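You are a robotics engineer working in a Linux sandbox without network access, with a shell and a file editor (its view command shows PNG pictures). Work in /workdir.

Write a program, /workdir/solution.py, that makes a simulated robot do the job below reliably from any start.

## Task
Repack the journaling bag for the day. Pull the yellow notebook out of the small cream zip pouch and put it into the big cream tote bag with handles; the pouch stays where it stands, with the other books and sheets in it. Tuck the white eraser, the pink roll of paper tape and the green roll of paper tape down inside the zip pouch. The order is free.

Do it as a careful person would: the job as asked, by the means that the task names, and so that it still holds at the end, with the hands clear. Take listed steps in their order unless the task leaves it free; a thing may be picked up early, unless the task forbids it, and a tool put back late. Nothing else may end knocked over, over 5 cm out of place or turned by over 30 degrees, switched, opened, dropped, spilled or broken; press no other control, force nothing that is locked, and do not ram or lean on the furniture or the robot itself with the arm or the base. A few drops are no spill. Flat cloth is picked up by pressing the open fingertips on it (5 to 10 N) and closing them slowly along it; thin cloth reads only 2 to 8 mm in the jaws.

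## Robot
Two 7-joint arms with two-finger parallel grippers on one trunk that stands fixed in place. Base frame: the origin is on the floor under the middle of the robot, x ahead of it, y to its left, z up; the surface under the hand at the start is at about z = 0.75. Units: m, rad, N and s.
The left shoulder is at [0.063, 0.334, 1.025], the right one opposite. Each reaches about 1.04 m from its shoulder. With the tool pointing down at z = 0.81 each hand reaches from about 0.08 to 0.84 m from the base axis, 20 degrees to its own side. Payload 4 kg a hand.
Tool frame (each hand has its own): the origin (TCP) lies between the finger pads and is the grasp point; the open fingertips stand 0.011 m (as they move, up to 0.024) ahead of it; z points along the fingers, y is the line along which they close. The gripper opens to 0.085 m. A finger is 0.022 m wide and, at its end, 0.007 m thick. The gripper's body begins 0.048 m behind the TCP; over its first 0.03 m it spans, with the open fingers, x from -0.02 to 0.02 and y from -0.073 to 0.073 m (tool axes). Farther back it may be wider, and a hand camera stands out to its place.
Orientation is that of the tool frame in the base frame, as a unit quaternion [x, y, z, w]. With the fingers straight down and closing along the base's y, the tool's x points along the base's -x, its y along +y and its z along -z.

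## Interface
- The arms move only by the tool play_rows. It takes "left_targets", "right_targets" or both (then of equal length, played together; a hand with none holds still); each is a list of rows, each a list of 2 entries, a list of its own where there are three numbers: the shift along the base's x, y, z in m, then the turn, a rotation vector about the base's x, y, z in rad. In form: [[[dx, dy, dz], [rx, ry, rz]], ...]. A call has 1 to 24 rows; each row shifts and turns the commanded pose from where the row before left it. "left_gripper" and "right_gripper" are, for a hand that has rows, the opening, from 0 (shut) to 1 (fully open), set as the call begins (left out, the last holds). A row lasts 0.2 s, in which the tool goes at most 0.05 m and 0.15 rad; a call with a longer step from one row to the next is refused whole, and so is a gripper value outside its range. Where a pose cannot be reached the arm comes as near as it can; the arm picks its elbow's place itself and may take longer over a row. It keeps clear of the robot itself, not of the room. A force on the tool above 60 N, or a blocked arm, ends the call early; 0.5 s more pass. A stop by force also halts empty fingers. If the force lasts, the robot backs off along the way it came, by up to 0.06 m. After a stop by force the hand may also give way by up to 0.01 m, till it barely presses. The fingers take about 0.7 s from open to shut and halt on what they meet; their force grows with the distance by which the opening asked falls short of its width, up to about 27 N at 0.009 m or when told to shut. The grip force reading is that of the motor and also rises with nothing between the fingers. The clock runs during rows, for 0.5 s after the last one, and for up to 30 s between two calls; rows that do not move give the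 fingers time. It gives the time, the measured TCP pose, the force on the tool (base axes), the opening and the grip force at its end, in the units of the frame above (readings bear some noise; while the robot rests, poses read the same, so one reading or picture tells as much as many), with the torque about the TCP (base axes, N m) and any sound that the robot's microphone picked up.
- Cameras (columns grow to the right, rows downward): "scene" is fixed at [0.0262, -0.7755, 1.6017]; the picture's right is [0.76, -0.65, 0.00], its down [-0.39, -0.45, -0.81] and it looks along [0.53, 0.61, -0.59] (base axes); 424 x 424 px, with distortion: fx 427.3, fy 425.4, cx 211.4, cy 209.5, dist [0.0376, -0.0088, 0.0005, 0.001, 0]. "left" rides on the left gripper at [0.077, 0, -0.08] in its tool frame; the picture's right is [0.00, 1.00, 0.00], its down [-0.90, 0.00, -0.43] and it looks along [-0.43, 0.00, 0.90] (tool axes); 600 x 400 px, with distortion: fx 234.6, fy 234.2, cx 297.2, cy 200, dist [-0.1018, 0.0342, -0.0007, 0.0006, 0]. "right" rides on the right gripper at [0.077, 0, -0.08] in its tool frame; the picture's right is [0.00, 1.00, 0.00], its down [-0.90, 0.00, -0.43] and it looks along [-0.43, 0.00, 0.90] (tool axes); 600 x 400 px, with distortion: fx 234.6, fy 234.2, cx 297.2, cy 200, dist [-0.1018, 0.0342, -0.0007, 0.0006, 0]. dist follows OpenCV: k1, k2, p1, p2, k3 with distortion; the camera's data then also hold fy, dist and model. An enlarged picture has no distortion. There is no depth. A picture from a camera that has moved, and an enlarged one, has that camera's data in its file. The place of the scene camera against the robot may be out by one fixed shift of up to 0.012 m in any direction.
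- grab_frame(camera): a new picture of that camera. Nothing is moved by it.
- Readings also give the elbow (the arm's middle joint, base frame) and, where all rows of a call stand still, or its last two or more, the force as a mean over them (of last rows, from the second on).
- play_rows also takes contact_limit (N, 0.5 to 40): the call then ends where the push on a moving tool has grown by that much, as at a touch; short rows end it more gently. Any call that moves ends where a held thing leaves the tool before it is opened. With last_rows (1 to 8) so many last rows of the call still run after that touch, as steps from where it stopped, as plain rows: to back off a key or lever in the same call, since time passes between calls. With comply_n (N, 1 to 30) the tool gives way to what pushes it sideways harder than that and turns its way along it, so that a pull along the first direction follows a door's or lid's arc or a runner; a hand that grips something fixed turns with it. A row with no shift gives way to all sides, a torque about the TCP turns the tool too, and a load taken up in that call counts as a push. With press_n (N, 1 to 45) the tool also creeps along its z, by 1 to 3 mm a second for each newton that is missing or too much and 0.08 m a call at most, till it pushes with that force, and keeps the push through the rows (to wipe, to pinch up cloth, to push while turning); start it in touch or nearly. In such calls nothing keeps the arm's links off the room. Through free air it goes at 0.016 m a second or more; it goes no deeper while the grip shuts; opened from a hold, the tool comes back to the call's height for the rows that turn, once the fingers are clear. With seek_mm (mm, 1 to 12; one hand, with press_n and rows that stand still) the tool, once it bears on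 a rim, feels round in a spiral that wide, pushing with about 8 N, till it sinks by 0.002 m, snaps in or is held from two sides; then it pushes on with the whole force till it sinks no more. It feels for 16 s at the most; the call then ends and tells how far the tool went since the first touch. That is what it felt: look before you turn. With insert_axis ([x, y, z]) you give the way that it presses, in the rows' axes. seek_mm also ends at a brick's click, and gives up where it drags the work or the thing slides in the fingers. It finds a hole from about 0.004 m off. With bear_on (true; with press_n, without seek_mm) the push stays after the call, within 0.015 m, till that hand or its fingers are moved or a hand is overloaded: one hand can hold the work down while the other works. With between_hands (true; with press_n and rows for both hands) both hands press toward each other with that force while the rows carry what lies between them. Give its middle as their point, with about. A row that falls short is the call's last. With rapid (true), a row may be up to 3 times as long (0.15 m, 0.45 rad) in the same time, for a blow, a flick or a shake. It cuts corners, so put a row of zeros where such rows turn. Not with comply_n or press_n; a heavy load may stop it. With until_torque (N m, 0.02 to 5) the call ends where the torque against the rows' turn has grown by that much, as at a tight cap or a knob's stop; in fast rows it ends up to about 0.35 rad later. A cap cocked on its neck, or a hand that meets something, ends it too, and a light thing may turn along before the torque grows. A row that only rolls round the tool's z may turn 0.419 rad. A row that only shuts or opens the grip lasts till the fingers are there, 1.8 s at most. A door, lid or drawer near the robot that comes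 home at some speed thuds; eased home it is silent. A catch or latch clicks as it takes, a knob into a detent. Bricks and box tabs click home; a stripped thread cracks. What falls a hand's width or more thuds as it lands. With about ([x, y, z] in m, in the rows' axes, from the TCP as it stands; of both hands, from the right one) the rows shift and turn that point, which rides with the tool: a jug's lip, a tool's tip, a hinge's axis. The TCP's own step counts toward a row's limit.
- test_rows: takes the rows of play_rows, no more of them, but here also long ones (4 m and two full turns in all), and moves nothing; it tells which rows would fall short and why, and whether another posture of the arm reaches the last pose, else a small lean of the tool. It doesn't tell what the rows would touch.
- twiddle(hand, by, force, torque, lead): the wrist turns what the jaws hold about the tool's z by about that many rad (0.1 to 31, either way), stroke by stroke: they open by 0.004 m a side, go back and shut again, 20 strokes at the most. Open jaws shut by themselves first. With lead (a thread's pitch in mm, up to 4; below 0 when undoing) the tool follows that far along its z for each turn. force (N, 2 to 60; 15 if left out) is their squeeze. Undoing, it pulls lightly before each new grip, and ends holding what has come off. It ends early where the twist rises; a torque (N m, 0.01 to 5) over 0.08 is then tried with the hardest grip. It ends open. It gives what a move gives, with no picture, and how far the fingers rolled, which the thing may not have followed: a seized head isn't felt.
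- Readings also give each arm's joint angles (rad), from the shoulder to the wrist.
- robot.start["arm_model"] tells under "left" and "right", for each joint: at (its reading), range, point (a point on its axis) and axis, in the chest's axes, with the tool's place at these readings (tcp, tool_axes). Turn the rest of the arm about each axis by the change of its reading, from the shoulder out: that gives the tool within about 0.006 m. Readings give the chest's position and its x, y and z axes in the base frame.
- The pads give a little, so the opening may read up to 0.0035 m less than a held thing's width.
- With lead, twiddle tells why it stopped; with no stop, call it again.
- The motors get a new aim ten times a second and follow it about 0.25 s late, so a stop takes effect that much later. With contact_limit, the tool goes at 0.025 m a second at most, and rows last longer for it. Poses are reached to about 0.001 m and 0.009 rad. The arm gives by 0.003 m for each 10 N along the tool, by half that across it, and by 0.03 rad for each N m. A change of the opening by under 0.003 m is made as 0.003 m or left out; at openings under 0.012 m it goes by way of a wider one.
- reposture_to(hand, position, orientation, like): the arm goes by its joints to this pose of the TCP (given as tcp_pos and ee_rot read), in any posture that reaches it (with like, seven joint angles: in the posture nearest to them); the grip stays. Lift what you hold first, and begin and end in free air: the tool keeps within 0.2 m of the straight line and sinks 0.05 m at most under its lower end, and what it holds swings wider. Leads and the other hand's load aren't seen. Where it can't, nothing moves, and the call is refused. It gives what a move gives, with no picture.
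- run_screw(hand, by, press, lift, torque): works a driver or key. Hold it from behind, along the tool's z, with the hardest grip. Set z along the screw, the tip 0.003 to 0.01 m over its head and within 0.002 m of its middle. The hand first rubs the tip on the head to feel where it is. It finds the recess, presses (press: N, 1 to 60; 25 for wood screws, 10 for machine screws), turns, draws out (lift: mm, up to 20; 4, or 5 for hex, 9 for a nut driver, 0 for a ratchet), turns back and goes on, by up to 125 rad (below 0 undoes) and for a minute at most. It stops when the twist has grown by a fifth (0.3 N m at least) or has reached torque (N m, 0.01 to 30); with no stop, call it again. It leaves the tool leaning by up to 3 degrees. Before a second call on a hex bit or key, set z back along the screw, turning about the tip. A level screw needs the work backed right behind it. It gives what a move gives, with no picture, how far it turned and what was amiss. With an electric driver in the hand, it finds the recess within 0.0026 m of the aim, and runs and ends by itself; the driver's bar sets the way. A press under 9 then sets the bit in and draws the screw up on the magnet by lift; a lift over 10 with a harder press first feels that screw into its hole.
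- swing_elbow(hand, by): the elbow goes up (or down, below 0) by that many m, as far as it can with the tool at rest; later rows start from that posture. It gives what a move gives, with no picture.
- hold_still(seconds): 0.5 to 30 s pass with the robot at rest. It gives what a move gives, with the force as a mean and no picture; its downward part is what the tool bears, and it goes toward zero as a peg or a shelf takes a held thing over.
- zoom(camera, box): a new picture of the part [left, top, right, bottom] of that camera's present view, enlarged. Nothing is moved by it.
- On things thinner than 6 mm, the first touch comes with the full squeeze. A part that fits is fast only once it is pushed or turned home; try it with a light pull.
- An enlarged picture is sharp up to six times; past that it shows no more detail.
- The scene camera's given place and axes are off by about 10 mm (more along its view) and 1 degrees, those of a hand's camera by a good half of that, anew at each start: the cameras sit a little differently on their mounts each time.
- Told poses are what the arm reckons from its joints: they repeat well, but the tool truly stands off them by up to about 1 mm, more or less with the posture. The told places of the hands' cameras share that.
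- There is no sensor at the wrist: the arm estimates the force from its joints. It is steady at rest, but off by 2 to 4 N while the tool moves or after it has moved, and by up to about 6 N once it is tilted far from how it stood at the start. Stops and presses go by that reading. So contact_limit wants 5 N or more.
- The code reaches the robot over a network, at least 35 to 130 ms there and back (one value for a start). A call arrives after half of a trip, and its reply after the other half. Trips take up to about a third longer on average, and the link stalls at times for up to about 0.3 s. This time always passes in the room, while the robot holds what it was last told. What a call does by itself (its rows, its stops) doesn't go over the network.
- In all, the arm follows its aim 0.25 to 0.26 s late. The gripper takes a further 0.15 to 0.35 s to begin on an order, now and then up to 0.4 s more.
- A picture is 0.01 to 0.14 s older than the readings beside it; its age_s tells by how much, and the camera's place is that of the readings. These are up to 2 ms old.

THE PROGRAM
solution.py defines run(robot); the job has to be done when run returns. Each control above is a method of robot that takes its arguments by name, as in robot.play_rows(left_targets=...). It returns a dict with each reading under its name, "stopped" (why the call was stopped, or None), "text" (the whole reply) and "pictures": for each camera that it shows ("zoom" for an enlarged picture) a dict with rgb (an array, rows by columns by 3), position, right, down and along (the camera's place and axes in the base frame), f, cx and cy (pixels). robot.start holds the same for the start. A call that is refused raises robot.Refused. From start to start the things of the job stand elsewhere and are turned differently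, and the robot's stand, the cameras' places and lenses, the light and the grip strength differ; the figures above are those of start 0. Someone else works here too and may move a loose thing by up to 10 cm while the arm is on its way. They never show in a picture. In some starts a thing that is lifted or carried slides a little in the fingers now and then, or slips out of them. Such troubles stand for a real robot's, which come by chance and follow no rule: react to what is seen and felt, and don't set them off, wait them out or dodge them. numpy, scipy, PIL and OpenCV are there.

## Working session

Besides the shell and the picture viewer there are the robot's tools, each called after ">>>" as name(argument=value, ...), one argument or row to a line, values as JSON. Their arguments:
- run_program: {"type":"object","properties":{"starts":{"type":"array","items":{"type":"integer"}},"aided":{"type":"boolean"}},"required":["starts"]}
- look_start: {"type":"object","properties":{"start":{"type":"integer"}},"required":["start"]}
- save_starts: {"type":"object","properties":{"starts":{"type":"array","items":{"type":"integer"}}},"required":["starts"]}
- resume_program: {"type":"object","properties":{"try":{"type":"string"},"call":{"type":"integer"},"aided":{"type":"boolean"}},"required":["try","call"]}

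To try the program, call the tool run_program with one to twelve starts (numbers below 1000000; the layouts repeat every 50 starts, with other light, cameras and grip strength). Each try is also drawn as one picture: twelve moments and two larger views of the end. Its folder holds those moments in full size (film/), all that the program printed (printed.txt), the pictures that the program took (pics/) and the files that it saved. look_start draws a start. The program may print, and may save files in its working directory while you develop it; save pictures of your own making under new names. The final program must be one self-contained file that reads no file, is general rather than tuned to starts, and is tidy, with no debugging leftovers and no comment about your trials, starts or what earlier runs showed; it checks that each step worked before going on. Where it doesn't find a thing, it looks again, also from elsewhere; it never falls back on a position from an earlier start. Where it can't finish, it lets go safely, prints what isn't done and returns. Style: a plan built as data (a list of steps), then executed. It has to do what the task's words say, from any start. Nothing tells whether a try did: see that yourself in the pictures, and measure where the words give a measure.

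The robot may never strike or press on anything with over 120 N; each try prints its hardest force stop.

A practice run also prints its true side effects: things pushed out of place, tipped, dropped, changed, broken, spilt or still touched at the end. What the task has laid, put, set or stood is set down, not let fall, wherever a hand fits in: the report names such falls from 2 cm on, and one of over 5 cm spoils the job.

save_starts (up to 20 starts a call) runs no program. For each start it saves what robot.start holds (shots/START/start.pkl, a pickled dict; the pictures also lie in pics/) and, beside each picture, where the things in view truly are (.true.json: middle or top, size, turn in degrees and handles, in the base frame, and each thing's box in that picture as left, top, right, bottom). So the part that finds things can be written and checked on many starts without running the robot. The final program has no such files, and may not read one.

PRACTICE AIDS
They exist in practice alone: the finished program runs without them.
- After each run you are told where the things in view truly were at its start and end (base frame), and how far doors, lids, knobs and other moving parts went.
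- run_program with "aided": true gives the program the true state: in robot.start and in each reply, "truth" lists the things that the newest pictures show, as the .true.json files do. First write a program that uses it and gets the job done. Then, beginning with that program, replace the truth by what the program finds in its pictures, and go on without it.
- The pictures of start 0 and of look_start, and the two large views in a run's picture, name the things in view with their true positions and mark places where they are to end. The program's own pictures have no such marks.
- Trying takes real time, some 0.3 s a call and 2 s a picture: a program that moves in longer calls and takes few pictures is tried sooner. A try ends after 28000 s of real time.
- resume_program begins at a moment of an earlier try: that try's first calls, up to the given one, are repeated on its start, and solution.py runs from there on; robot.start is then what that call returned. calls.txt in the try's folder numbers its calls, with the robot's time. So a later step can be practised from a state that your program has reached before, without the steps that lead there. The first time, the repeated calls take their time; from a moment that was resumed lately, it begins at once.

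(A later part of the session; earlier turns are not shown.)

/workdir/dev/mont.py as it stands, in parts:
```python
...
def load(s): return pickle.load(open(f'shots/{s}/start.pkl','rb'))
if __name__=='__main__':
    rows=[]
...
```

View /workdir/v/a.png

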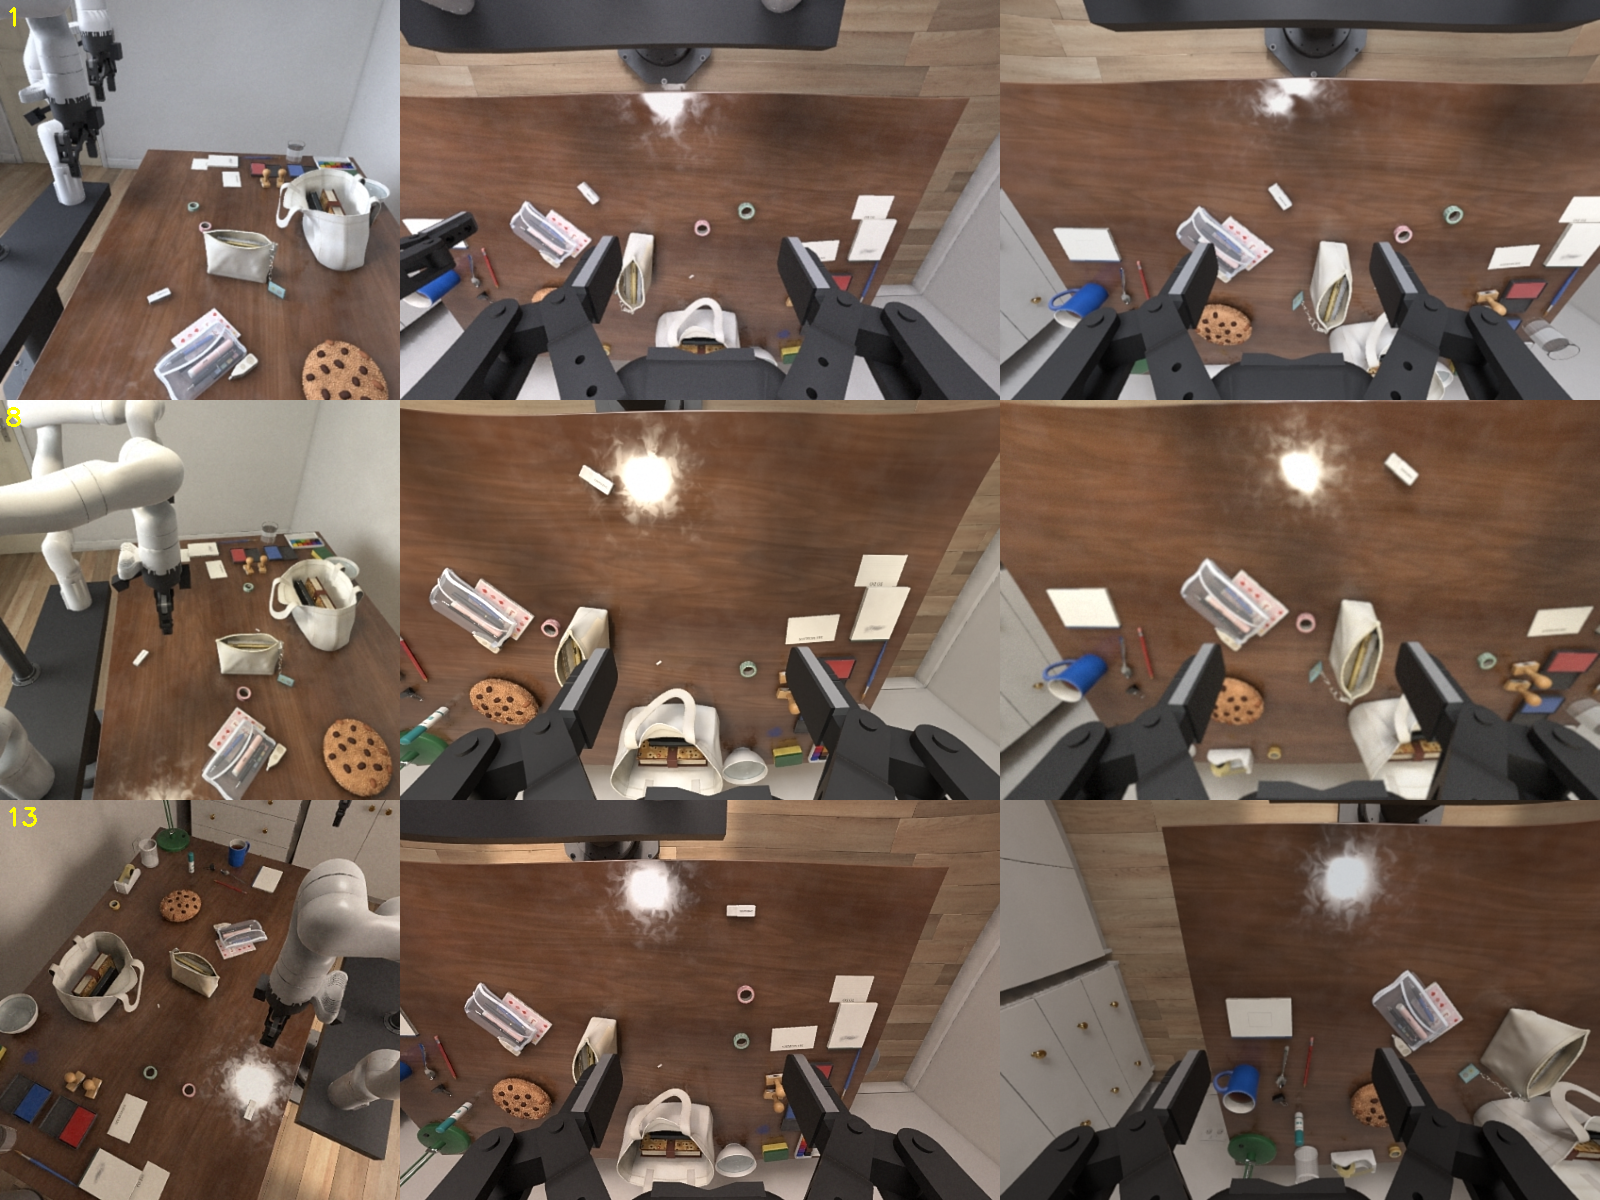

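View /workdir/v/b.png

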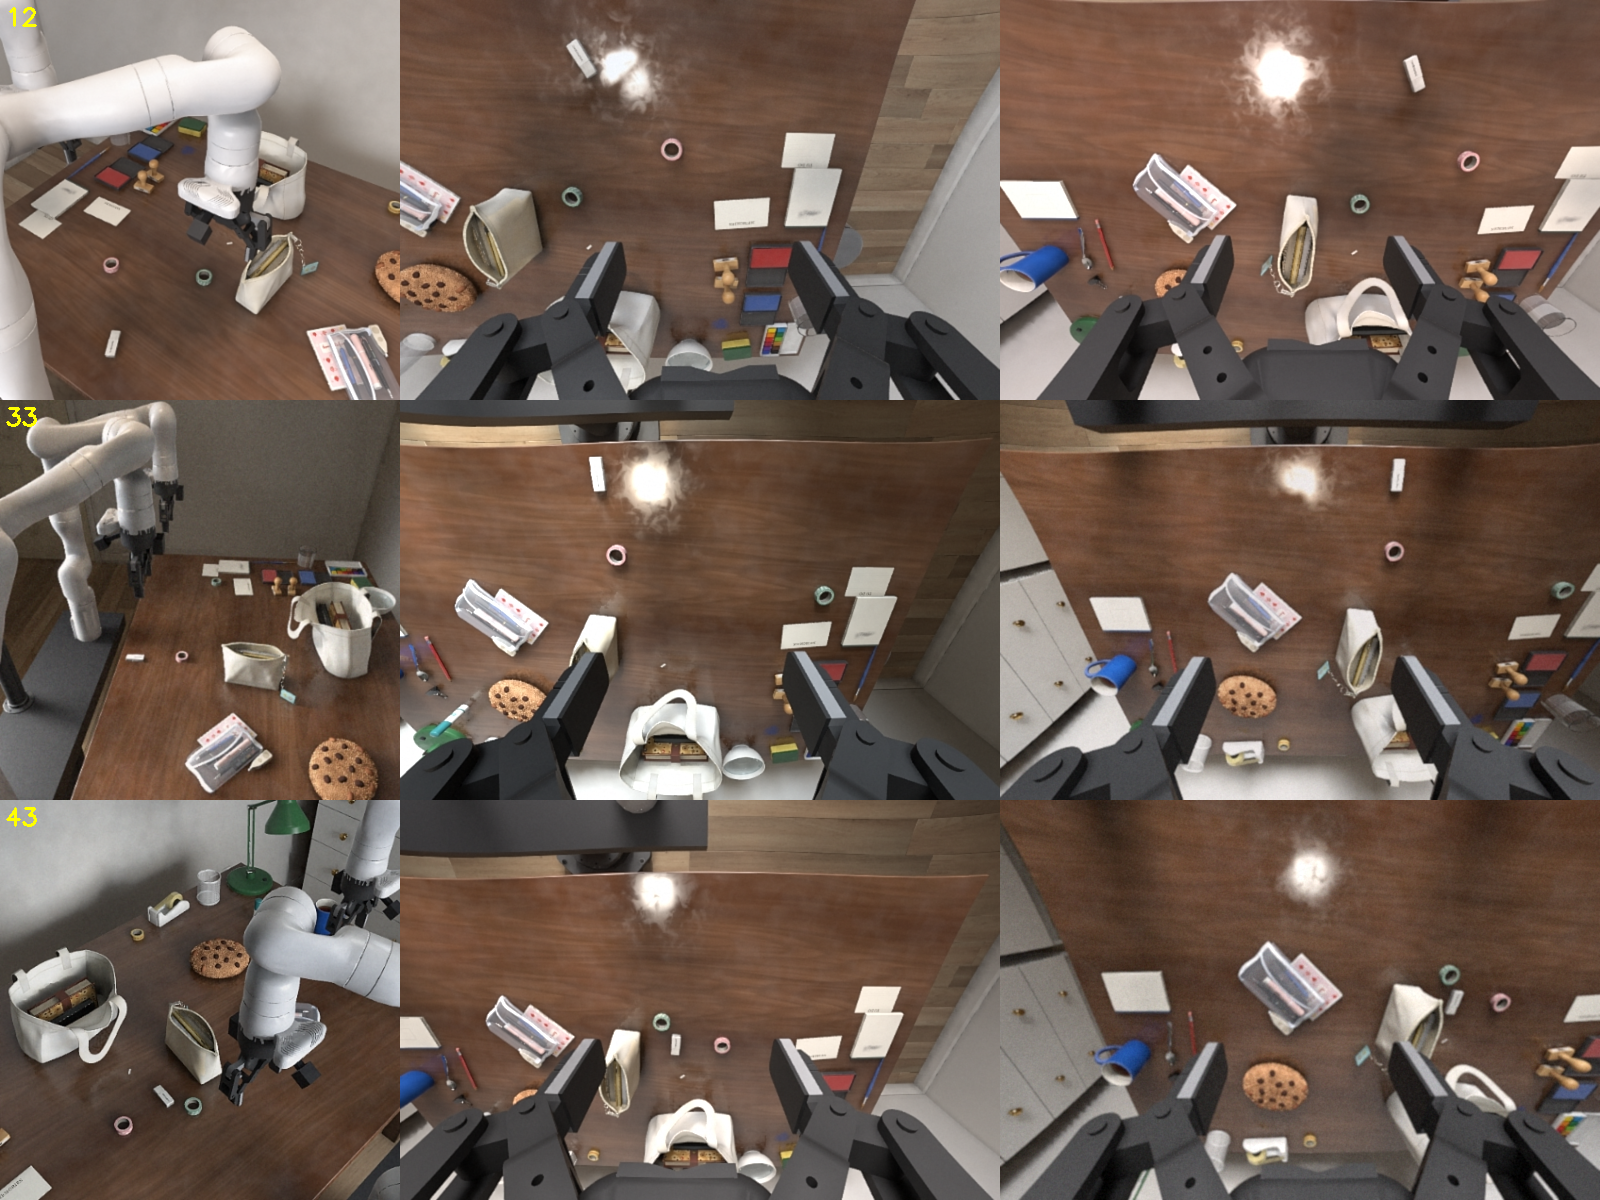

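```bash
cd /workdir; cat > dev/base.py <<'E'
import pickle, json, os
import numpy as np, cv2
from scipy.spatial.transform import Rotation as Rot

def tool_rot(yaw=0.0, pitch=0.0, roll=0.0):
    """fingers down, camera toward the robot; pitch leans the fingers forward (+x), roll about heading"""
    base = Rot.from_quat([0, 1, 0, 0])
    return Rot.from_euler('z', yaw) * Rot.from_euler('y', -pitch) * Rot.from_euler('x', roll) * base

class Arm:
    def __init__(s, R, hand):
        s.R, s.hand = R, hand
    @property
    def pos(s): return np.array(s.R.last[s.hand + '_tcp_pos'])
    @property
    def rot(s): return Rot.from_quat(s.R.last[s.hand + '_ee_rot'])
    @property
    def force(s): return np.array(s.R.last[s.hand + '_wrist_force'])
    @property
    def width(s): return s.R.last[s.hand + '_grip_width']
    def rows(s, pos, rot, step=0.045, turn=0.13):
        d = np.array(pos) - s.pos
        r = (rot * s.rot.inv()).as_rotvec()
        n = max(1, int(np.ceil(max(np.linalg.norm(d) / step, np.linalg.norm(r) / turn))))
        return [[(d / n).tolist(), (r / n).tolist()]] * n
    def go(s, pos, rot=None, grip=None, step=0.045, turn=0.13, **kw):
        rows = s.rows(pos, rot if rot is not None else s.rot, step, turn)
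        for i in range(0, len(rows), 24):
            a = {s.hand + '_targets': rows[i:i + 24]}
            if grip is not None: a[s.hand + '_gripper'] = float(np.clip(grip / 0.085, 0, 1))
            r = s.R.call('play_rows', **a, **kw)
            if r['stopped']: break
        return r
    def grip(s, w, n=3):
        return s.R.call('play_rows', **{s.hand + '_targets': [[[0,0,0],[0,0,0]]] * n, s.hand + '_gripper': float(np.clip(w / 0.085, 0, 1))})
    def say(s, tag=''):
        l = s.R.last; h = s.hand
        print(tag, h, 't', l['time'], 'pos', l[h+'_tcp_pos'], 'F', l[h+'_wrist_force'], 'T', l[h+'_wrist_torque'], 'w', l[h+'_grip_width'], 'gf', l[h+'_grasp_force'], 'stop', l['stopped'])

class Rob:
    def __init__(s, robot):
        s.robot = robot; s.last = dict(robot.start); s.saved = {}
        s.left, s.right = Arm(s, 'left'), Arm(s, 'right')
    def call(s, name, **kw):
        r = getattr(s.robot, name)(**kw)
        s.last.update(r)
        return r
    def pic(s, cam, tag, box=None):
        r = s.call('grab_frame', camera=cam) if box is None else s.call('zoom', camera=cam, box=box)
        p = list(r['pictures'].values())[0]
        s.saved[tag] = dict(p, truth=r.get('truth'), read={k: v for k, v in s.last.items() if k not in ('pictures', 'truth', 'arm_model', 'text')})
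        cv2.imwrite(f'my_{tag}.png', p['rgb'][..., ::-1])
        return p
    def dump(s):
        pickle.dump(s.saved, open('saved.pkl', 'wb'))

def thing(truth, name):
    if isinstance(truth, dict): truth = truth['things']
    return [t for t in truth if t['name'] == name]
E
cat > dev/e1.py <<'E'
def run(robot):
    R = Rob(robot)
    print(os.getcwd(), type(robot.start['truth']))
    tr = robot.start['truth']
    P = np.array(thing(tr, 'canvas zip pouch')[0]['centre']); T = np.array(thing(tr, 'canvas tote bag')[0]['centre'])
    A = R.right
    r = R.left.go([0.35, 0.4, 1.2]); print(r['text']); print(r.keys(), r['pictures'].keys())
    yaw = np.radians(-8)
    r = A.go([P[0] + 0.0, P[1], 1.0], tool_rot(yaw)); A.say('above')
    R.pic('right', 'p0'); R.pic('right', 'p0z', [200, 100, 400, 300])
    r = A.go([P[0] + 0.07, P[1] - 0.01, 1.0], tool_rot(yaw)); A.say('above')
    R.pic('right', 'p1'); R.pic('right', 'p1z', [200, 10, 400, 210])
    r = A.go([P[0] + 0.07, P[1] + 0.05, 1.0], tool_rot(yaw)); A.say('above')
    R.pic('right', 'p2'); R.pic('right', 'p2z', [130, 10, 330, 210])
    r = A.go([P[0] + 0.07, P[1] - 0.07, 1.0], tool_rot(yaw)); A.say('above')
    R.pic('right', 'p3'); R.pic('right', 'p3z', [270, 10, 470, 210])
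    r = A.go([0.8, T[1], 1.1], tool_rot(0, 0.3)); A.say('tote')
    R.pic('right', 't0'); R.pic('right', 't0z', [180, 60, 420, 300])
    r = A.go([0.95, T[1], 1.1], tool_rot(0, 0.6)); A.say('tote'); print(r['text'])
    R.pic('right', 't1'); R.pic('right', 't1z', [180, 0, 420, 200])
    R.pic('scene', 's'); R.pic('scene', 'sz', [280, 150, 410, 280]); R.pic('scene', 'sz2', [280, 260, 390, 370])
    R.dump()
    for k, v in R.saved.items():
        print(k, v['rgb'].shape, v['f'], v['cx'], v['cy'], v.get('fy'), v.get('dist'))
    for k in ['p1', 't1']:
        for t in R.saved[k]['truth']: print(k, t)
E
cat dev/base.py dev/e1.py > solution.py
```

```text
(no output)
```

>>> run_program(
  starts=[0],
  aided=true,
)

```text
start 0: the program ran to its end; ended at 17 s after 22 calls; force stops 0; side effects: none; picture: runs/005_start0/film.png
truly, at the start (base frame, m): yellow notebook middle [0.677, -0.456, 0.808], turned 82.0 degrees; canvas tote bag middle [0.968, -0.276, 0.834]; eraser middle [0.296, -0.218, 0.756], turned -161.0 degrees; canvas zip pouch middle [0.671, -0.455, 0.808]; washi tape roll middle [0.48, -0.378, 0.757], turned 70.0 degrees; washi tape roll middle [0.452, -0.069, 0.757], turned -22.0 degrees
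truly, at the end (base frame, m): yellow notebook middle [0.677, -0.456, 0.808], turned 82.0 degrees; canvas tote bag middle [0.968, -0.276, 0.834]; eraser middle [0.296, -0.218, 0.756], turned -161.0 degrees; canvas zip pouch middle [0.671, -0.455, 0.808]; washi tape roll middle [0.48, -0.378, 0.757], turned 70.0 degrees; washi tape roll middle [0.452, -0.069, 0.757], turned -22.0 degrees; pouch zip slider middle [0.763, -0.464, 0.875], turned 169.0 degrees; zip pull middle [0.759, -0.478, 0.877], turned to -5.7 degrees (shut 0.0, open 25.0); key ring middle [0.757, -0.492, 0.868], turned to -2.6 degrees (shut 0.0, open 120.0); lobster clasp middle [0.757, -0.503, 0.847], turned to -1.8 degrees (shut 0.0, open 110.0); flowered planner strap middle [0.962, -0.27, 0.878], turned to -0.0 degrees (shut 0.0, open 90.0); swivel eye middle [0.757, -0.509, 0.831], turned to 3.5 degrees (shut 0.0, open 175.0); white memo book cover middle [0.68, -0.433, 0.804], turned to -0.0 degrees (shut 0.0, open 180.0); black sticker album cover middle [0.679, -0.428, 0.8], turned to -0.0 degrees (shut 0.0, open 180.0); yellow notebook cover middle [0.678, -0.449, 0.807], turned to 0.0 degrees (shut 0.0, open 180.0); white memo book middle [0.679, -0.439, 0.803], turned -89.0 degrees
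truly, parts that move: zip pull turns from 0 (shut) to 25 (open) degrees: -5.7 at the start, -5.7 to -5.7 on the way, -5.7 at the end; lobster clasp turns from 0 (shut) to 110 (open) degrees: -1.8 at the start, -1.8 to -1.8 on the way, -1.8 at the end; yellow notebook cover turns from 0 (shut) to 180 (open) degrees: 0 at the start, 0 to 0 on the way, 0 at the end; grey notebook cover turns from 0 (shut) to 180 (open) degrees: -0 at the start, -0 to -0 on the way, -0 at the end; white memo book cover turns from 0 (shut) to 180 (open) degrees: -0 at the start, -0 to -0 on the way, -0 at the end; key ring turns from 0 (shut) to 120 (open) degrees: -2.6 at the start, -2.6 to -2.6 on the way, -2.6 at the end; swivel eye turns from 0 (shut) to 175 (open) degrees: 3.5 at the start, 3.5 to 3.5 on the way, 3.5 at the end; chain link turns from 0 (shut) to 110 (open) degrees: 0.2 at the start, 0.2 to 0.2 on the way, 0.2 at the end
, 0.012], 'yaw': -161.0, 'tilt': 0, 'foot_top_z': [0.75, 0.762]}
t1 {'name': 'canvas zip pouch', 'centre': [0.671, -0.455, 0.808], 'corners': [[0.759, -0.435, 0.75], [0.592, -0.413, 0.75], [0.583, -0.476, 0.751], [0.751, -0.499, 0.75]], 'top_z': 0.878}
t1 {'name': 'washi tape roll', 'centre': [0.48, -0.378, 0.757], 'size': [0.042, 0.042, 0.015], 'yaw': 70.0, 'tilt': 0, 'foot_top_z': [0.75, 0.765]}
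t1 {'name': 'washi tape roll', 'centre': [0.452, -0.069, 0.757], 'size': [0.042, 0.042, 0.015], 'yaw': -22.0, 'tilt': 0, 'foot_top_z': [0.75, 0.765]}
t1 {'name': 'pouch zip slider', 'centre': [0.763, -0.464, 0.875], 'size': [0.011, 0.009, 0.005], 'yaw': 169.0, 'tilt': 4, 'foot_top_z': [0.873, 0.878]}
t1 {'name': 'zip pull', 'centre': [0.759, -0.478, 0.877], 'handles': [[0.759, -0.479, 0.877]], 'moves': 'turns', 'axis': [0.95, -0.29, 0.05], 'pivot': [0.763, -0.464, 0.879], 'now': -5.7, 'shut_open': [0.0, 25.0]}
t1 {'name': 'key ring', 'centre': [0.757, -0.492, 0.868], 'moves': 'turns', 'axis': [1.0, 0.05, 0.05], 'pivot': [0.756, -0.488, 0.876], 'now': -2.6, 'shut_open': [0.0, 120.0]}
t1 {'name': 'lobster clasp', 'centre': [0.757, -0.503, 0.847], 'moves': 'turns', 'axis': [-0.1, -0.91, 0.41], 'pivot': [0.757, -0.497, 0.86], 'now': -1.8, 'shut_open': [0.0, 110.0]}
t1 {'name': 'flowered planner strap', 'centre': [0.962, -0.27, 0.878], 'handles': [[0.954, -0.27, 0.852]], 'moves': 'turns', 'axis': [0.0, 1.0, 0.0], 'pivot': [0.99, -0.27, 0.889], 'now': -0.0, 'shut_open': [0.0, 90.0]}
t1 {'name': 'white memo book cover', 'centre': [0.68, -0.433, 0.804], 'handles': [[0.68, -0.433, 0.853]], 'moves': 'turns', 'axis': [-0.99, 0.14, 0.0], 'pivot': [0.68, -0.433, 0.752], 'now': -0.0, 'shut_open': [0.0, 180.0]}
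t1 {'name': 'yellow notebook cover', 'centre': [0.678, -0.449, 0.807], 'handles': [[0.678, -0.449, 0.857]], 'moves': 'turns', 'axis': [-0.99, 0.13, 0.0], 'pivot': [0.678, -0.45, 0.754], 'now': 0.0, 'shut_open': [0.0, 180.0]}
t1 {'name': 'white memo book', 'centre': [0.679, -0.439, 0.803], 'size': [0.104, 0.146, 0.011], 'yaw': -89.0, 'tilt': 90, 'foot_top_z': [0.751, 0.855]}
t1 {'name': 'chain link', 'centre': [0.757, -0.514, 0.819], 'moves': 'turns', 'axis': [0.99, -0.12, 0.05], 'pivot': [0.757, -0.511, 0.826], 'now': 0.2, 'shut_open': [0.0, 110.0]}
t1 {'name': 'grey notebook cover', 'centre': [0.671, -0.462, 0.803], 'handles': [[0.672, -0.461, 0.852]], 'moves': 'turns', 'axis': [-0.99, 0.13, 0.0], 'pivot': [0.671, -0.462, 0.752], 'now': -0.0, 'shut_open': [0.0, 180.0]}
```

```bash
cd /workdir; ls runs/005_start0 runs/005_start0/*/; cat runs/005_start0/printed.txt | cut -c1-420; cat runs/005_start0/calls.txt | cut -c1-200
```

```text
runs/005_start0:
calls.txt
film
film.png
my_p0.png
my_p0z.png
my_p1.png
my_p1z.png
my_p2.png
my_p2z.png
my_p3.png
my_p3z.png
my_s.png
my_sz.png
my_sz2.png
my_t0.png
my_t0z.png
my_t1.png
my_t1z.png
pics
printed.txt
saved.pkl
solution.py

runs/005_start0/film/:
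00_0s.png
01_0s.png
02_5s.png
03_5s.png
04_11s.png
05_11s.png
06_16s.png
07_16s.png
08_16s.png
09_16s.png
10_17s.png
11_17s.png

runs/005_start0/pics/:
000_left.json
000_left.png
000_right.json
000_right.png
000_scene.json
000_scene.png
004_right.json
004_right.png
005_zoom.json
005_zoom.png
007_right.json
007_right.png
008_zoom.json
008_zoom.png
011_right.json
011_right.png
012_zoom.json
012_zoom.png
014_right.json
014_right.png
015_zoom.json
015_zoom.png
017_right.json
017_right.png
018_zoom.json
018_zoom.png
020_right.json
020_right.png
022_zoom.json
022_zoom.png
023_scene.json
023_scene.png
024_zoom.json
024_zoom.png
025_zoom.json
025_zoom.png
/workdir/runs/005_start0 <class 'list'>
time: 5.4
left_tcp_pos: [0.3505, 0.3991, 1.2001]
left_ee_rot: [0.0, 1.0, 0.0, -0.001]
left_wrist_force: [-1.7, 0.0, -0.6]
left_wrist_torque: [-0.03, -0.24, -0.13]
left_grip_width: 0.0852
left_grasp_force: 0.2
left_joint angles: [-1.421, 0.442, -1.88, 1.361, 0.442, 1.892, 2.801]
left_elbow: [0.0719, 0.5039, 1.4082]
right_tcp_pos: [0.3112, -0.4454, 1.1944]
right_ee_rot: [0.0, 1.0, 0.001, 0.002]
right_wrist_force: [0.1, 0.4, 1.0]
right_wrist_torque: [0.02, 0.02, 0.02]
right_grip_width: 0.0852
right_grasp_force: 0.1
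right_joint angles: [-0.63, -0.075, -0.169, 1.454, -0.016, 1.759, -2.684]
right_elbow: [0.0308, -0.3151, 1.444]
left joints allow a turn about the tool's z of: [0.524, -6.283]
chest position: [-0.0, -0.0, 1.0248]
chest axes: [[1.0, 0.0, 0.0], [0.0, 1.0, 0.0], [0.0, 0.0, 1.0]]
dict_keys(['stopped', 'text', 'time', 'left_tcp_pos', 'left_ee_rot', 'left_wrist_force', 'left_wrist_torque', 'left_grip_width', 'left_grasp_force', 'left_joint angles', 'left_elbow', 'right_tcp_pos', 'right_ee_rot', 'right_wrist_force', 'right_wrist_torque', 'right_grip_width', 'right_grasp_force', 'right_joint angles', 'right_elbow', "left joints allow a turn about the tool's z of", 'chest position', 'chest axes', 
above right t 8.1 pos [0.671, -0.4557, 1.0013] F [-0.6, -0.9, 0.8] T [0.18, -0.31, 0.02] w 0.0852 gf 0.3 stop None
above right t 9.8 pos [0.7261, -0.4629, 0.999] F [0.4, -1.2, 0.3] T [0.22, -0.04, 0.09] w 0.0852 gf 0.0 stop None
above right t 11.1 pos [0.7286, -0.4515, 0.9988] F [0.7, -0.2, 0.1] T [0.13, 0.13, 0.14] w 0.0852 gf 0.1 stop None
above right t 12.5 pos [0.7288, -0.4643, 0.9983] F [0.7, 0.6, 0.4] T [0.09, 0.07, 0.1] w 0.0852 gf 0.0 stop None
tote right t 15.2 pos [0.7688, -0.3559, 1.0563] F [0.4, 0.2, 0.6] T [0.17, -0.11, 0.0] w 0.0852 gf 0.0 stop None
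tote right t 16.1 pos [0.7759, -0.3507, 1.0587] F [0.0, -0.8, -0.3] T [0.37, -0.13, 0.01] w 0.0852 gf 0.0 stop None
time: 16.1
left_tcp_pos: [0.3505, 0.3991, 1.2001]
left_ee_rot: [0.0, 1.0, 0.0, -0.001]
left_wrist_force: [-0.9, -0.9, 0.2]
left_wrist_torque: [0.23, -0.08, -0.28]
left_grip_width: 0.0852
left_grasp_force: 0.1
left_joint angles: [-1.428, 0.433, -1.871, 1.361, 0.435, 1.888, 2.813]
left_elbow: [0.071, 0.501, 1.4091]
right_tcp_pos: [0.7759, -0.3507, 1.0587]
right_ee_rot: [0.027, 0.994, -0.001, 0.107]
right_wrist_force: [0.0, -0.8, -0.3]
right_wrist_torque: [0.37, -0.13, 0.01]
right_grip_width: 0.0852
right_grasp_force: 0.0
right_joint angles: [0.093, 1.07, 1.545, 0.215, -1.456, 1.84, -3.053]
right_elbow: [0.4321, -0.3071, 1.2211]
right hand out of reach, approached as far as the arm can: row 1 (row 1: joint 7 at its end (1 is at the shoulder); short by 0.032 m and 0.052 rad)
right joints allow a turn about the tool's z of: [0.0, -6.109]
chest position: [-0.0, -0.0, 1.0248]
chest axes: [[1.0, 0.0, 0.0], [0.0, 1.0, 0.0], [0.0, 0.0, 1.0]]
p0 (400, 600, 3) 234.6 297.2 200.0 234.2 [-0.1018  0.0342 -0.0007  0.0006  0.    ]
p0z (396, 600, 3) 447.5 294.4 197.5 None None
p1 (400, 600, 3) 234.6 297.2 200.0 234.2 [-0.1018  0.0342 -0.0007  0.0006  0.    ]
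p1z (396, 600, 3) 434.6 294.6 376.7 None None
p2 (400, 600, 3) 234.6 297.2 200.0 234.2 [-0.1018  0.0342 -0.0007  0.0006  0.    ]
p2z (396, 600, 3) 429.7 433.9 376.3 None None
p3 (400, 600, 3) 234.6 297.2 200.0 234.2 [-0.1018  0.0342 -0.0007  0.0006  0.    ]
p3z (396, 600, 3) 430.5 155.6 376.2 None None
t0 (400, 600, 3) 234.6 297.2 200.0 234.2 [-0.1018  0.0342 -0.0007  0.0006  0.    ]
t0z (396, 600, 3) 367.5 295.4 231.7 None None
t1 (400, 600, 3) 234.6 297.2 200.0 234.2 [-0.1018  0.0342 -0.0007  0.0006  0.    ]
t1z (396, 600, 3) 430.9 294.8 395.5 None None
s (424, 424, 3) 427.3 211.4 209.5 425.4 [ 0.0376 -0.0088  0.0005  0.001   0.    ]
sz (424, 424, 3) 1391.4 -219.9 194.1 None None
sz2 (424, 424, 3) 1649.7 -261.5 -194.2 None None
p1 {'name': 'yellow notebook', 'centre': [0.677, -0.456, 0.808], 'size': [0.114, 0.156, 0.01], 'yaw': 82.0, 'tilt': 90, 'foot_top_z': [0.751, 0.865]}
p1 {'name': 'canvas tote bag', 'centre': [0.968, -0.276, 0.834], 'corners': [[1.055, -0.398, 0.751], [1.05, -0.152, 0.751], [0.81, -0.212, 0.901], [0.821, -0.365, 0.893]], 'top_z': 0.959}
p1 {'name': 'eraser', 'centre': [0.296, -0.218, 0.756], 'size': [0.062, 0.022, 0.012], 'yaw': -161.0, 'tilt': 0, 'foot_top_z': [0.75, 0.762]}
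p1 {'name': 'canvas zip pouch', 'centre': [0.671, -0.455, 0.808], 'corners': [[0.759, -0.435, 0.75], [0.592, -0.413, 0.75], [0.583, -0.476, 0.751], [0.751, -0.499, 0.75]], 'top_z': 0.878}
p1 {'name': 'washi tape roll', 'centre': [0.48, -0.378, 0.757], 'size': [0.042, 0.042, 0.015], 'yaw': 70.0, 'tilt': 0, 'foot_top_z': [0.75, 0.765]}
p1 {'name': 'washi tape roll', 'centre': [0.452, -0.069, 0.757], 'size': [0.042, 0.042, 0.015], 'yaw': -22.0, 'tilt': 0, 'foot_top_z': [0.75, 0.765]}
p1 {'name': 'zip pull', 'centre': [0.759, -0.478, 0.877], 'handles': [[0.759, -0.479, 0.877]], 'moves': 'turns', 'axis': [0.95, -0.29, 0.05], 'pivot': [0.763, -0.464, 0.879], 'now': -5.7, 'shut_open': [0.0, 25.0]}
p1 {'name': 'pouch zip slider', 'centre': [0.763, -0.464, 0.875], 'size': [0.011, 0.009, 0.005], 'yaw': 169.0, 'tilt': 4, 'foot_top_z': [0.873, 0.878]}
p1 {'name': 'key ring', 'centre': [0.757, -0.492, 0.868], 'moves': 'turns', 'axis': [1.0, 0.05, 0.05], 'pivot': [0.756, -0.488, 0.876], 'now': -2.6, 'shut_open': [0.0, 120.0]}
p1 {'name': 'lobster clasp', 'centre': [0.757, -0.503, 0.847], 'moves': 'turns', 'axis': [-0.1, -0.91, 0.41], 'pivot': [0.757, -0.497, 0.86], 'now': -1.8, 'shut_open': [0.0, 110.0]}
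p1 {'name': 'swivel eye', 'centre': [0.757, -0.509, 0.831], 'moves': 'turns', 'axis': [0.04, -0.37, -0.93], 'pivot': [0.757, -0.508, 0.835], 'now': 3.5, 'shut_open': [0.0, 175.0]}
p1 {'name': 'chain link', 'centre': [0.757, -0.514, 0.819], 'moves': 'turns', 'axis': [0.99, -0.12, 0.05], 'pivot': [0.757, -0.511, 0.826], 'now': 0.2, 'shut_open': [0.0, 110.0]}
p1 {'name': 'yellow notebook cover', 'centre': [0.678, -0.449, 0.807], 'handles': [[0.678, -0.449, 0.857]], 'moves': 'turns', 'axis': [-0.99, 0.13, 0.0], 'pivot': [0.678, -0.45, 0.754], 'now': 0.0, 'shut_open': [0.0, 180.0]}
p1 {'name': 'kraft card', 'centre': [0.666, -0.481, 0.807], 'corners': [[0.711, -0.485, 0.863], [0.622, -0.473, 0.863], [0.621, -0.477, 0.751], [0.711, -0.489, 0.751]], 'top_z': 0.863, 'own_corners': [[0.621, -0.477, 0.751], [0.711, -0.489, 0.751], [0.711, -0.485, 0.863], [0.622, -0.473, 0.863]], 'lies_open': 0.11}
p1 {'name': 'white memo book cover', 'centre': [0.68, -0.433, 0.804], 'handles': [[0.68, -0.433, 0.853]], 'moves': 'turns', 'axis': [-0.99, 0.14, 0.0], 'pivot': [0.68, -0.433, 0.752], 'now': -0.0, 'shut_open': [0.0, 180.0]}
p1 {'name': 'white memo book', 'centre': [0.679, -0.439, 0.803], 'size': [0.104, 0.146, 0.011], 'yaw': -89.0, 'tilt': 90, 'foot_top_z': [0.751, 0.855]}
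t1 {'name': 'yellow notebook', 'centre': [0.677, -0.456, 0.808], 'size': [0.114, 0.156, 0.01], 'yaw': 82.0, 'tilt': 90, 'foot_top_z': [0.751, 0.865]}
t1 {'name': 'canvas tote bag', 'centre': [0.968, -0.276, 0.834], 'corners': [[1.055, -0.398, 0.751], [1.05, -0.152, 0.751], [0.81, -0.212, 0.901], [0.821, -0.365, 0.893]], 'top_z': 0.959}
t1 {'name': 'eraser', 'centre': [0.296, -0.218, 0.756], 'size': [0.062, 0.022, 0.012], 'yaw': -161.0, 'tilt': 0, 'foot_top_z': [0.75, 0.762]}
t1 {'name': 'canvas zip pouch', 'centre': [0.671, -0.455, 0.808], 'corners': [[0.759, -0.435, 0.75], [0.592, -0.413, 0.75], [0.583, -0.476, 0.751], [0.751, -0.499, 0.75]], 'top_z': 0.878}
t1 {'name': 'washi tape roll', 'centre': [0.48, -0.378, 0.757], 'size': [0.042, 0.042, 0.015], 'yaw': 70.0, 'tilt': 0, 'foot_top_z': [0.75, 0.765]}
t1 {'name': 'washi tape roll', 'centre': [0.452, -0.069, 0.757], 'size': [0.042, 0.042, 0.015], 'yaw': -22.0, 'tilt': 0, 'foot_top_z': [0.75, 0.765]}
t1 {'name': 'pouch zip slider', 'centre': [0.763, -0.464, 0.875], 'size': [0.011, 0.009, 0.005], 'yaw': 169.0, 'tilt': 4, 'foot_top_z': [0.873, 0.878]}
t1 {'name': 'zip pull', 'centre': [0.759, -0.478, 0.877], 'handles': [[0.759, -0.479, 0.877]], 'moves': 'turns', 'axis': [0.95, -0.29, 0.05], 'pivot': [0.763, -0.464, 0.879], 'now': -5.7, 'shut_open': [0.0, 25.0]}
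t1 {'name': 'key ring', 'centre': [0.757, -0.492, 0.868], 'moves': 'turns', 'axis': [1.0, 0.05, 0.05], 'pivot': [0.756, -0.488, 0.876], 'now': -2.6, 'shut_open': [0.0, 120.0]}
t1 {'name': 'lobster clasp', 'centre': [0.757, -0.503, 0.847], 'moves': 'turns', 'axis': [-0.1, -0.91, 0.41], 'pivot': [0.757, -0.497, 0.86], 'now': -1.8, 'shut_open': [0.0, 110.0]}
t1 {'name': 'flowered planner strap', 'centre': [0.962, -0.27, 0.878], 'handles': [[0.954, -0.27, 0.852]], 'moves': 'turns', 'axis': [0.0, 1.0, 0.0], 'pivot': [0.99, -0.27, 0.889], 'now': -0.0, 'shut_open': [0.0, 90.0]}
t1 {'name': 'white memo book cover', 'centre': [0.68, -0.433, 0.804], 'handles': [[0.68, -0.433, 0.853]], 'moves': 'turns', 'axis': [-0.99, 0.14, 0.0], 'pivot': [0.68, -0.433, 0.752], 'now': -0.0, 'shut_open': [0.0, 180.0]}
t1 {'name': 'yellow notebook cover', 'centre': [0.678, -0.449, 0.807], 'handles': [[0.678, -0.449, 0.857]], 'moves': 'turns', 'axis': [-0.99, 0.13, 0.0], 'pivot': [0.678, -0.45, 0.754], 'now': 0.0, 'shut_open': [0.0, 180.0]}
t1 {'name': 'white memo book', 'centre': [0.679, -0.439, 0.803], 'size': [0.104, 0.146, 0.011], 'yaw': -89.0, 'tilt': 90, 'foot_top_z': [0.751, 0.855]}
t1 {'name': 'chain link', 'centre': [0.757, -0.514, 0.819], 'moves': 'turns', 'axis': [0.99, -0.12, 0.05], 'pivot': [0.757, -0.511, 0.826], 'now': 0.2, 'shut_open': [0.0, 110.0]}
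t1 {'name': 'grey notebook cover', 'centre': [0.671, -0.462, 0.803], 'handles': [[0.672, -0.461, 0.852]], 'moves': 'turns', 'axis': [-0.99, 0.13, 0.0], 'pivot': [0.671, -0.462, 0.752], 'now': -0.0, 'shut_open': [0.0, 180.0]}
1 5.4 s play_rows
2 8.1 s play_rows
3 8.1 s grab_frame
4 8.2 s zoom
5 9.8 s play_rows
6 9.9 s grab_frame
7 9.9 s zoom
8 11.1 s play_rows
9 11.2 s grab_frame
10 11.3 s zoom
11 12.5 s play_rows
12 12.5 s grab_frame
13 12.6 s zoom
14 15.2 s play_rows
15 15.3 s grab_frame
16 15.3 s zoom
17 16.1 s play_rows
18 16.2 s grab_frame
19 16.3 s zoom
20 16.3 s grab_frame
21 16.4 s zoom
22 16.5 s zoom
```

```bash
cd /workdir; cat > dev/grid.py <<'E'
import sys,cv2,numpy as np
def grid(ims,cols,w=None):
    if w: ims=[cv2.resize(i,(w,int(i.shape[0]*w/i.shape[1])),interpolation=cv2.INTER_AREA if w<i.shape[1] else cv2.INTER_CUBIC) for i in ims]
    H=max(i.shape[0] for i in ims); W=max(i.shape[1] for i in ims)
    rows=(len(ims)+cols-1)//cols
    o=np.zeros((rows*H,cols*W,3),np.uint8)
    for k,i in enumerate(ims):
        o[k//cols*H:k//cols*H+i.shape[0],k%cols*W:k%cols*W+i.shape[1]]=i
    return o
if __name__=='__main__':
    out,cols,w=sys.argv[1],int(sys.argv[2]),int(sys.argv[3])
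    ims=[]
    for f in sys.argv[4:]:
        i=cv2.imread(f); cv2.putText(i,'/'.join(f.split('/')[-2:])[-28:],(3,14),0,0.45,(0,255,255),1); ims.append(i)
    cv2.imwrite(out,grid(ims,cols,w or None))
E
d=runs/005_start0; python3 dev/grid.py v/a.png 2 0 $d/my_p0z.png $d/my_p1z.png $d/my_t0z.png $d/my_t1.png $d/my_sz.png $d/my_sz2.png
```

```text
(no output)
```

View /workdir/v/a.png

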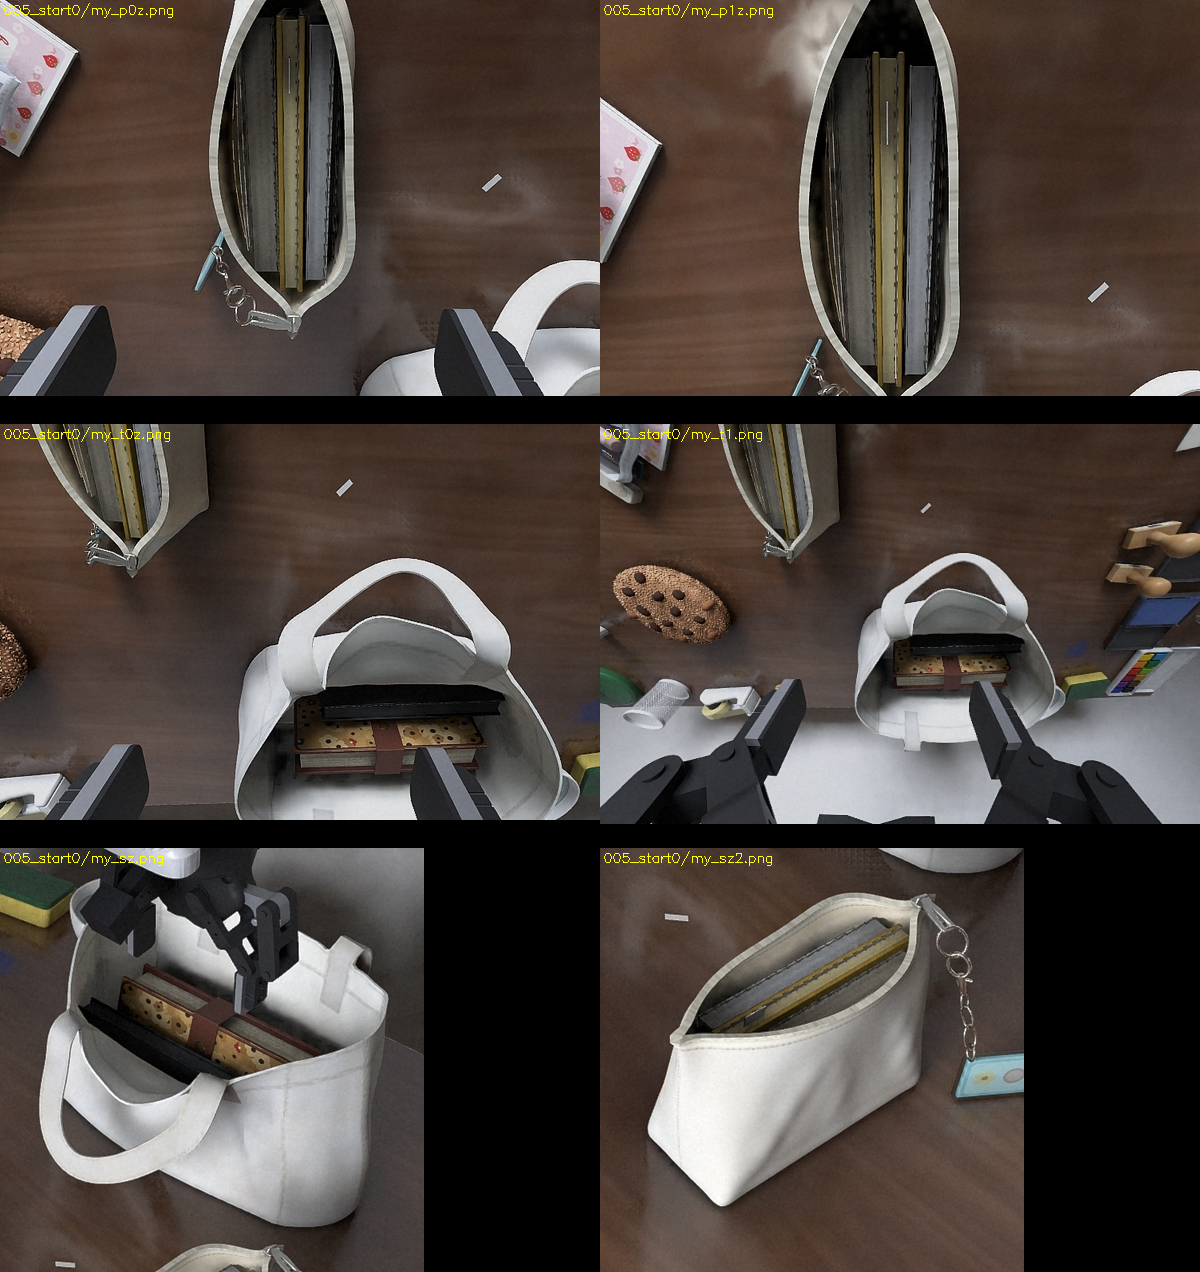

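```bash
cd /workdir; cat >> dev/base.py <<'E'

class Chain:
    def __init__(s, start, hand):
        m = start['arm_model'][hand]
        s.at = np.array(m['at']); s.rng = np.array(m['range']); s.pt = np.array(m['point']); s.ax = np.array(m['axis'], float)
        s.ax /= np.linalg.norm(s.ax, axis=1)[:, None]
        s.tcp = np.array(m['tcp']); s.R0 = Rot.from_matrix(np.array(m['tool_axes']).T).as_matrix()
        s.o = np.array(start['chest position'])
    def fk(s, q):
        R = np.eye(3); t = np.zeros(3); P = []; A = []
        for i in range(7):
            P.append(R @ s.pt[i] + t); A.append(R @ s.ax[i])
            Ri = Rot.from_rotvec(s.ax[i] * (q[i] - s.at[i])).as_matrix()
            t = t + R @ (s.pt[i] - Ri @ s.pt[i]); R = R @ Ri
        return R @ s.tcp + t + s.o, R @ s.R0, np.array(P) + s.o, np.array(A)
    def ik(s, pos, rot, q0, pref=None, it=80):
        q = np.array(q0, float); Rt = rot.as_matrix()
        for k in range(it):
            p, R, P, A = s.fk(q)
            e = np.r_[pos - p, 0.3 * Rot.from_matrix(Rt @ R.T).as_rotvec()]
            J = np.vstack([np.cross(A, p - P).T, 0.3 * A.T])
            Ji = J.T @ np.linalg.inv(J @ J.T + 1e-4 * np.eye(6))
            dq = Ji @ e
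            if pref is not None and k < it - 15: dq += 0.2 * (np.eye(7) - Ji @ J) @ (pref - q)
            dq *= min(1, 0.3 / (np.abs(dq).max() + 1e-9))
            q = np.clip(q + dq, s.rng[:, 0] + 0.02, s.rng[:, 1] - 0.02)
        return q, np.linalg.norm(e)

def flip_rot(yaw=0.0, pitch=0.0, roll=0.0):
    return tool_rot(yaw, pitch, roll) * Rot.from_euler('z', np.pi)
E
cat > dev/t1.py <<'E'
from base import *
d=pickle.load(open('../shots/0/start.pkl','rb'))
np.set_printoptions(precision=3,suppress=True)
for h in ['left','right']:
    c=Chain(d,h)
    p,R,P,A=c.fk(np.zeros(7)); print(h,p,'\n',R,'\n',P,'\n',A)
c=Chain(d,'right')
print(c.fk([0.093, 1.07, 1.545, 0.215, -1.456, 1.84, -3.053])[0],[0.7759, -0.3507, 1.0587])
for pos,pit in [([0.6,-0.45,1.0],0),([0.75,-0.45,1.0],0.4),([0.9,-0.27,1.08],0.9),([0.95,-0.27,1.08],1.2)]:
    print(pos,c.ik(np.array(pos),flip_rot(0,pit),[0,0.5,0,1.2,0,1.2,0],pref=np.array([0,0.5,0,1.2,0,1.2,0])))
E
cd dev; python3 t1.py
```

```text
left [0.06  0.329 2.069] 
 [[-1. -0.  0.]
 [ 0. -1.  0.]
 [ 0.  0.  1.]] 
 [[0.06  0.33  0.896]
 [0.06  0.335 1.025]
 [0.06  0.342 1.235]
 [0.06  0.335 1.446]
 [0.06  0.329 1.654]
 [0.06  0.329 1.76 ]
 [0.06  0.329 1.927]] 
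 [[ 0.  0. -1.]
 [ 0.  1.  0.]
 [-0.  0.  1.]
 [ 0.  1. -0.]
 [ 0.  0.  1.]
 [ 0.  1. -0.]
 [ 0.  0.  1.]]
right [ 0.06  -0.329  2.069] 
 [[-1.  0.  0.]
 [-0. -1.  0.]
 [ 0.  0.  1.]] 
 [[ 0.06  -0.33   0.896]
 [ 0.06  -0.335  1.025]
 [ 0.06  -0.342  1.235]
 [ 0.06  -0.335  1.446]
 [ 0.06  -0.329  1.654]
 [ 0.06  -0.329  1.76 ]
 [ 0.06  -0.329  1.927]] 
 [[ 0.  0.  1.]
 [ 0.  1.  0.]
 [-0. -0. -1.]
 [ 0.  1. -0.]
 [-0. -0. -1.]
 [-0.  1. -0.]
 [-0. -0. -1.]]
[ 0.776 -0.35   1.059] [0.7759, -0.3507, 1.0587]
[0.6, -0.45, 1.0] (array([-0.213,  0.619,  0.016,  1.137, -0.009,  1.385,  0.228]), np.float64(3.051777107362446e-16))
[0.75, -0.45, 1.0] (array([-0.229,  0.708, -0.04 ,  1.054, -0.063,  0.988,  0.228]), np.float64(4.0422914137137164e-16))
[0.9, -0.27, 1.08] (array([ 0.138,  0.763,  0.091,  0.988,  0.035,  0.496, -0.125]), np.float64(3.3879599956773123e-16))
[0.95, -0.27, 1.08] (array([ 0.188,  0.836,  0.196,  1.116, -0.076,  0.003, -0.08 ]), np.float64(5.145719498289923e-16))
```

```bash
cd /workdir; cat > dev/e2.py <<'E'
def run(robot):
    R = Rob(robot)
    tr = robot.start['truth']
    P = np.array(thing(tr, 'canvas zip pouch')[0]['centre']); T = np.array(thing(tr, 'canvas tote bag')[0]['centre'])
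    A = R.right; C = Chain(robot.start, 'right')
    r = R.left.go([0.35, 0.4, 1.2])
    pref = np.array([0,0.5,0,1.2,0,1.2,0])
    def view(tag, cam, look, zoom=None, first=False):
        cam = np.array(cam); d = np.array(look) - cam; d /= np.linalg.norm(d)
        # tool frame whose camera axis is d, picture's right along -y
        y = np.array([0, -1.0, 0]); y -= d * (y @ d); y /= np.linalg.norm(y)
        dn = np.cross(d, y)
        Mt = np.array([[0, 1, 0], [-0.9025, 0, -0.4307], [-0.4307, 0, 0.9025]]).T
        rot = Rot.from_matrix(np.array([y, dn, d]).T @ Mt.T)
        pos = cam - rot.apply([0.077, 0, -0.08])
        q, e = C.ik(pos, rot, pref, pref)
        print(tag, pos, e)
        if first: r = R.call('reposture_to', hand='right', position=pos.tolist(), orientation=rot.as_quat().tolist(), like=q.tolist())
        else: r = A.go(pos, rot)
        A.say(tag); print(R.last['right_joint angles'], [l for l in r['text'].split('\n') if 'reach' in l])
        R.pic('right', tag); R.pic('right', tag + 'z', zoom or [170, 110, 430, 290])
    view('p0', P + [0, 0, 0.33], P, [210, 140, 390, 260], True)
    view('p1', P + [0, 0.12, 0.3], P+[0,0,0.04], [180, 120, 420, 280])
    view('p2', P + [0, -0.12, 0.3], P+[0,0,0.04], [180, 120, 420, 280])
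    view('p3', P + [-0.15, 0, 0.3], P+[0,0,0.04], [180, 120, 420, 280])
    view('p4', P + [0.13, 0, 0.3], P+[0,0,0.04], [180, 120, 420, 280])
    z = [150, 100, 450, 300]
    view('t0', T + [-0.2, 0, 0.36], T+[0,0,0.04], z)
    view('t1', T + [-0.1, 0, 0.38], T+[0,0,0.04], z)
    view('t2', T + [-0.15, 0.16, 0.35], T+[0,0,0.04], z)
    view('t3', T + [-0.15, -0.2, 0.35], T+[0,0,0.04], z)
    view('t4', T + [-0.04, 0, 0.35], T+[0.06,0,0.04], z)
    R.dump()
    seen = {}
    for k in R.saved:
        for t in R.saved[k]['truth']: seen[t['name'] + str(round(t['centre'][1], 3))] = t
    for k in sorted(seen):
        if seen[k]['centre'][0] > 0.6 and 'handles' not in seen[k] and 'moves' not in seen[k]: print(seen[k])
E
cat dev/base.py dev/e2.py > solution.py
```

```text
(no output)
```

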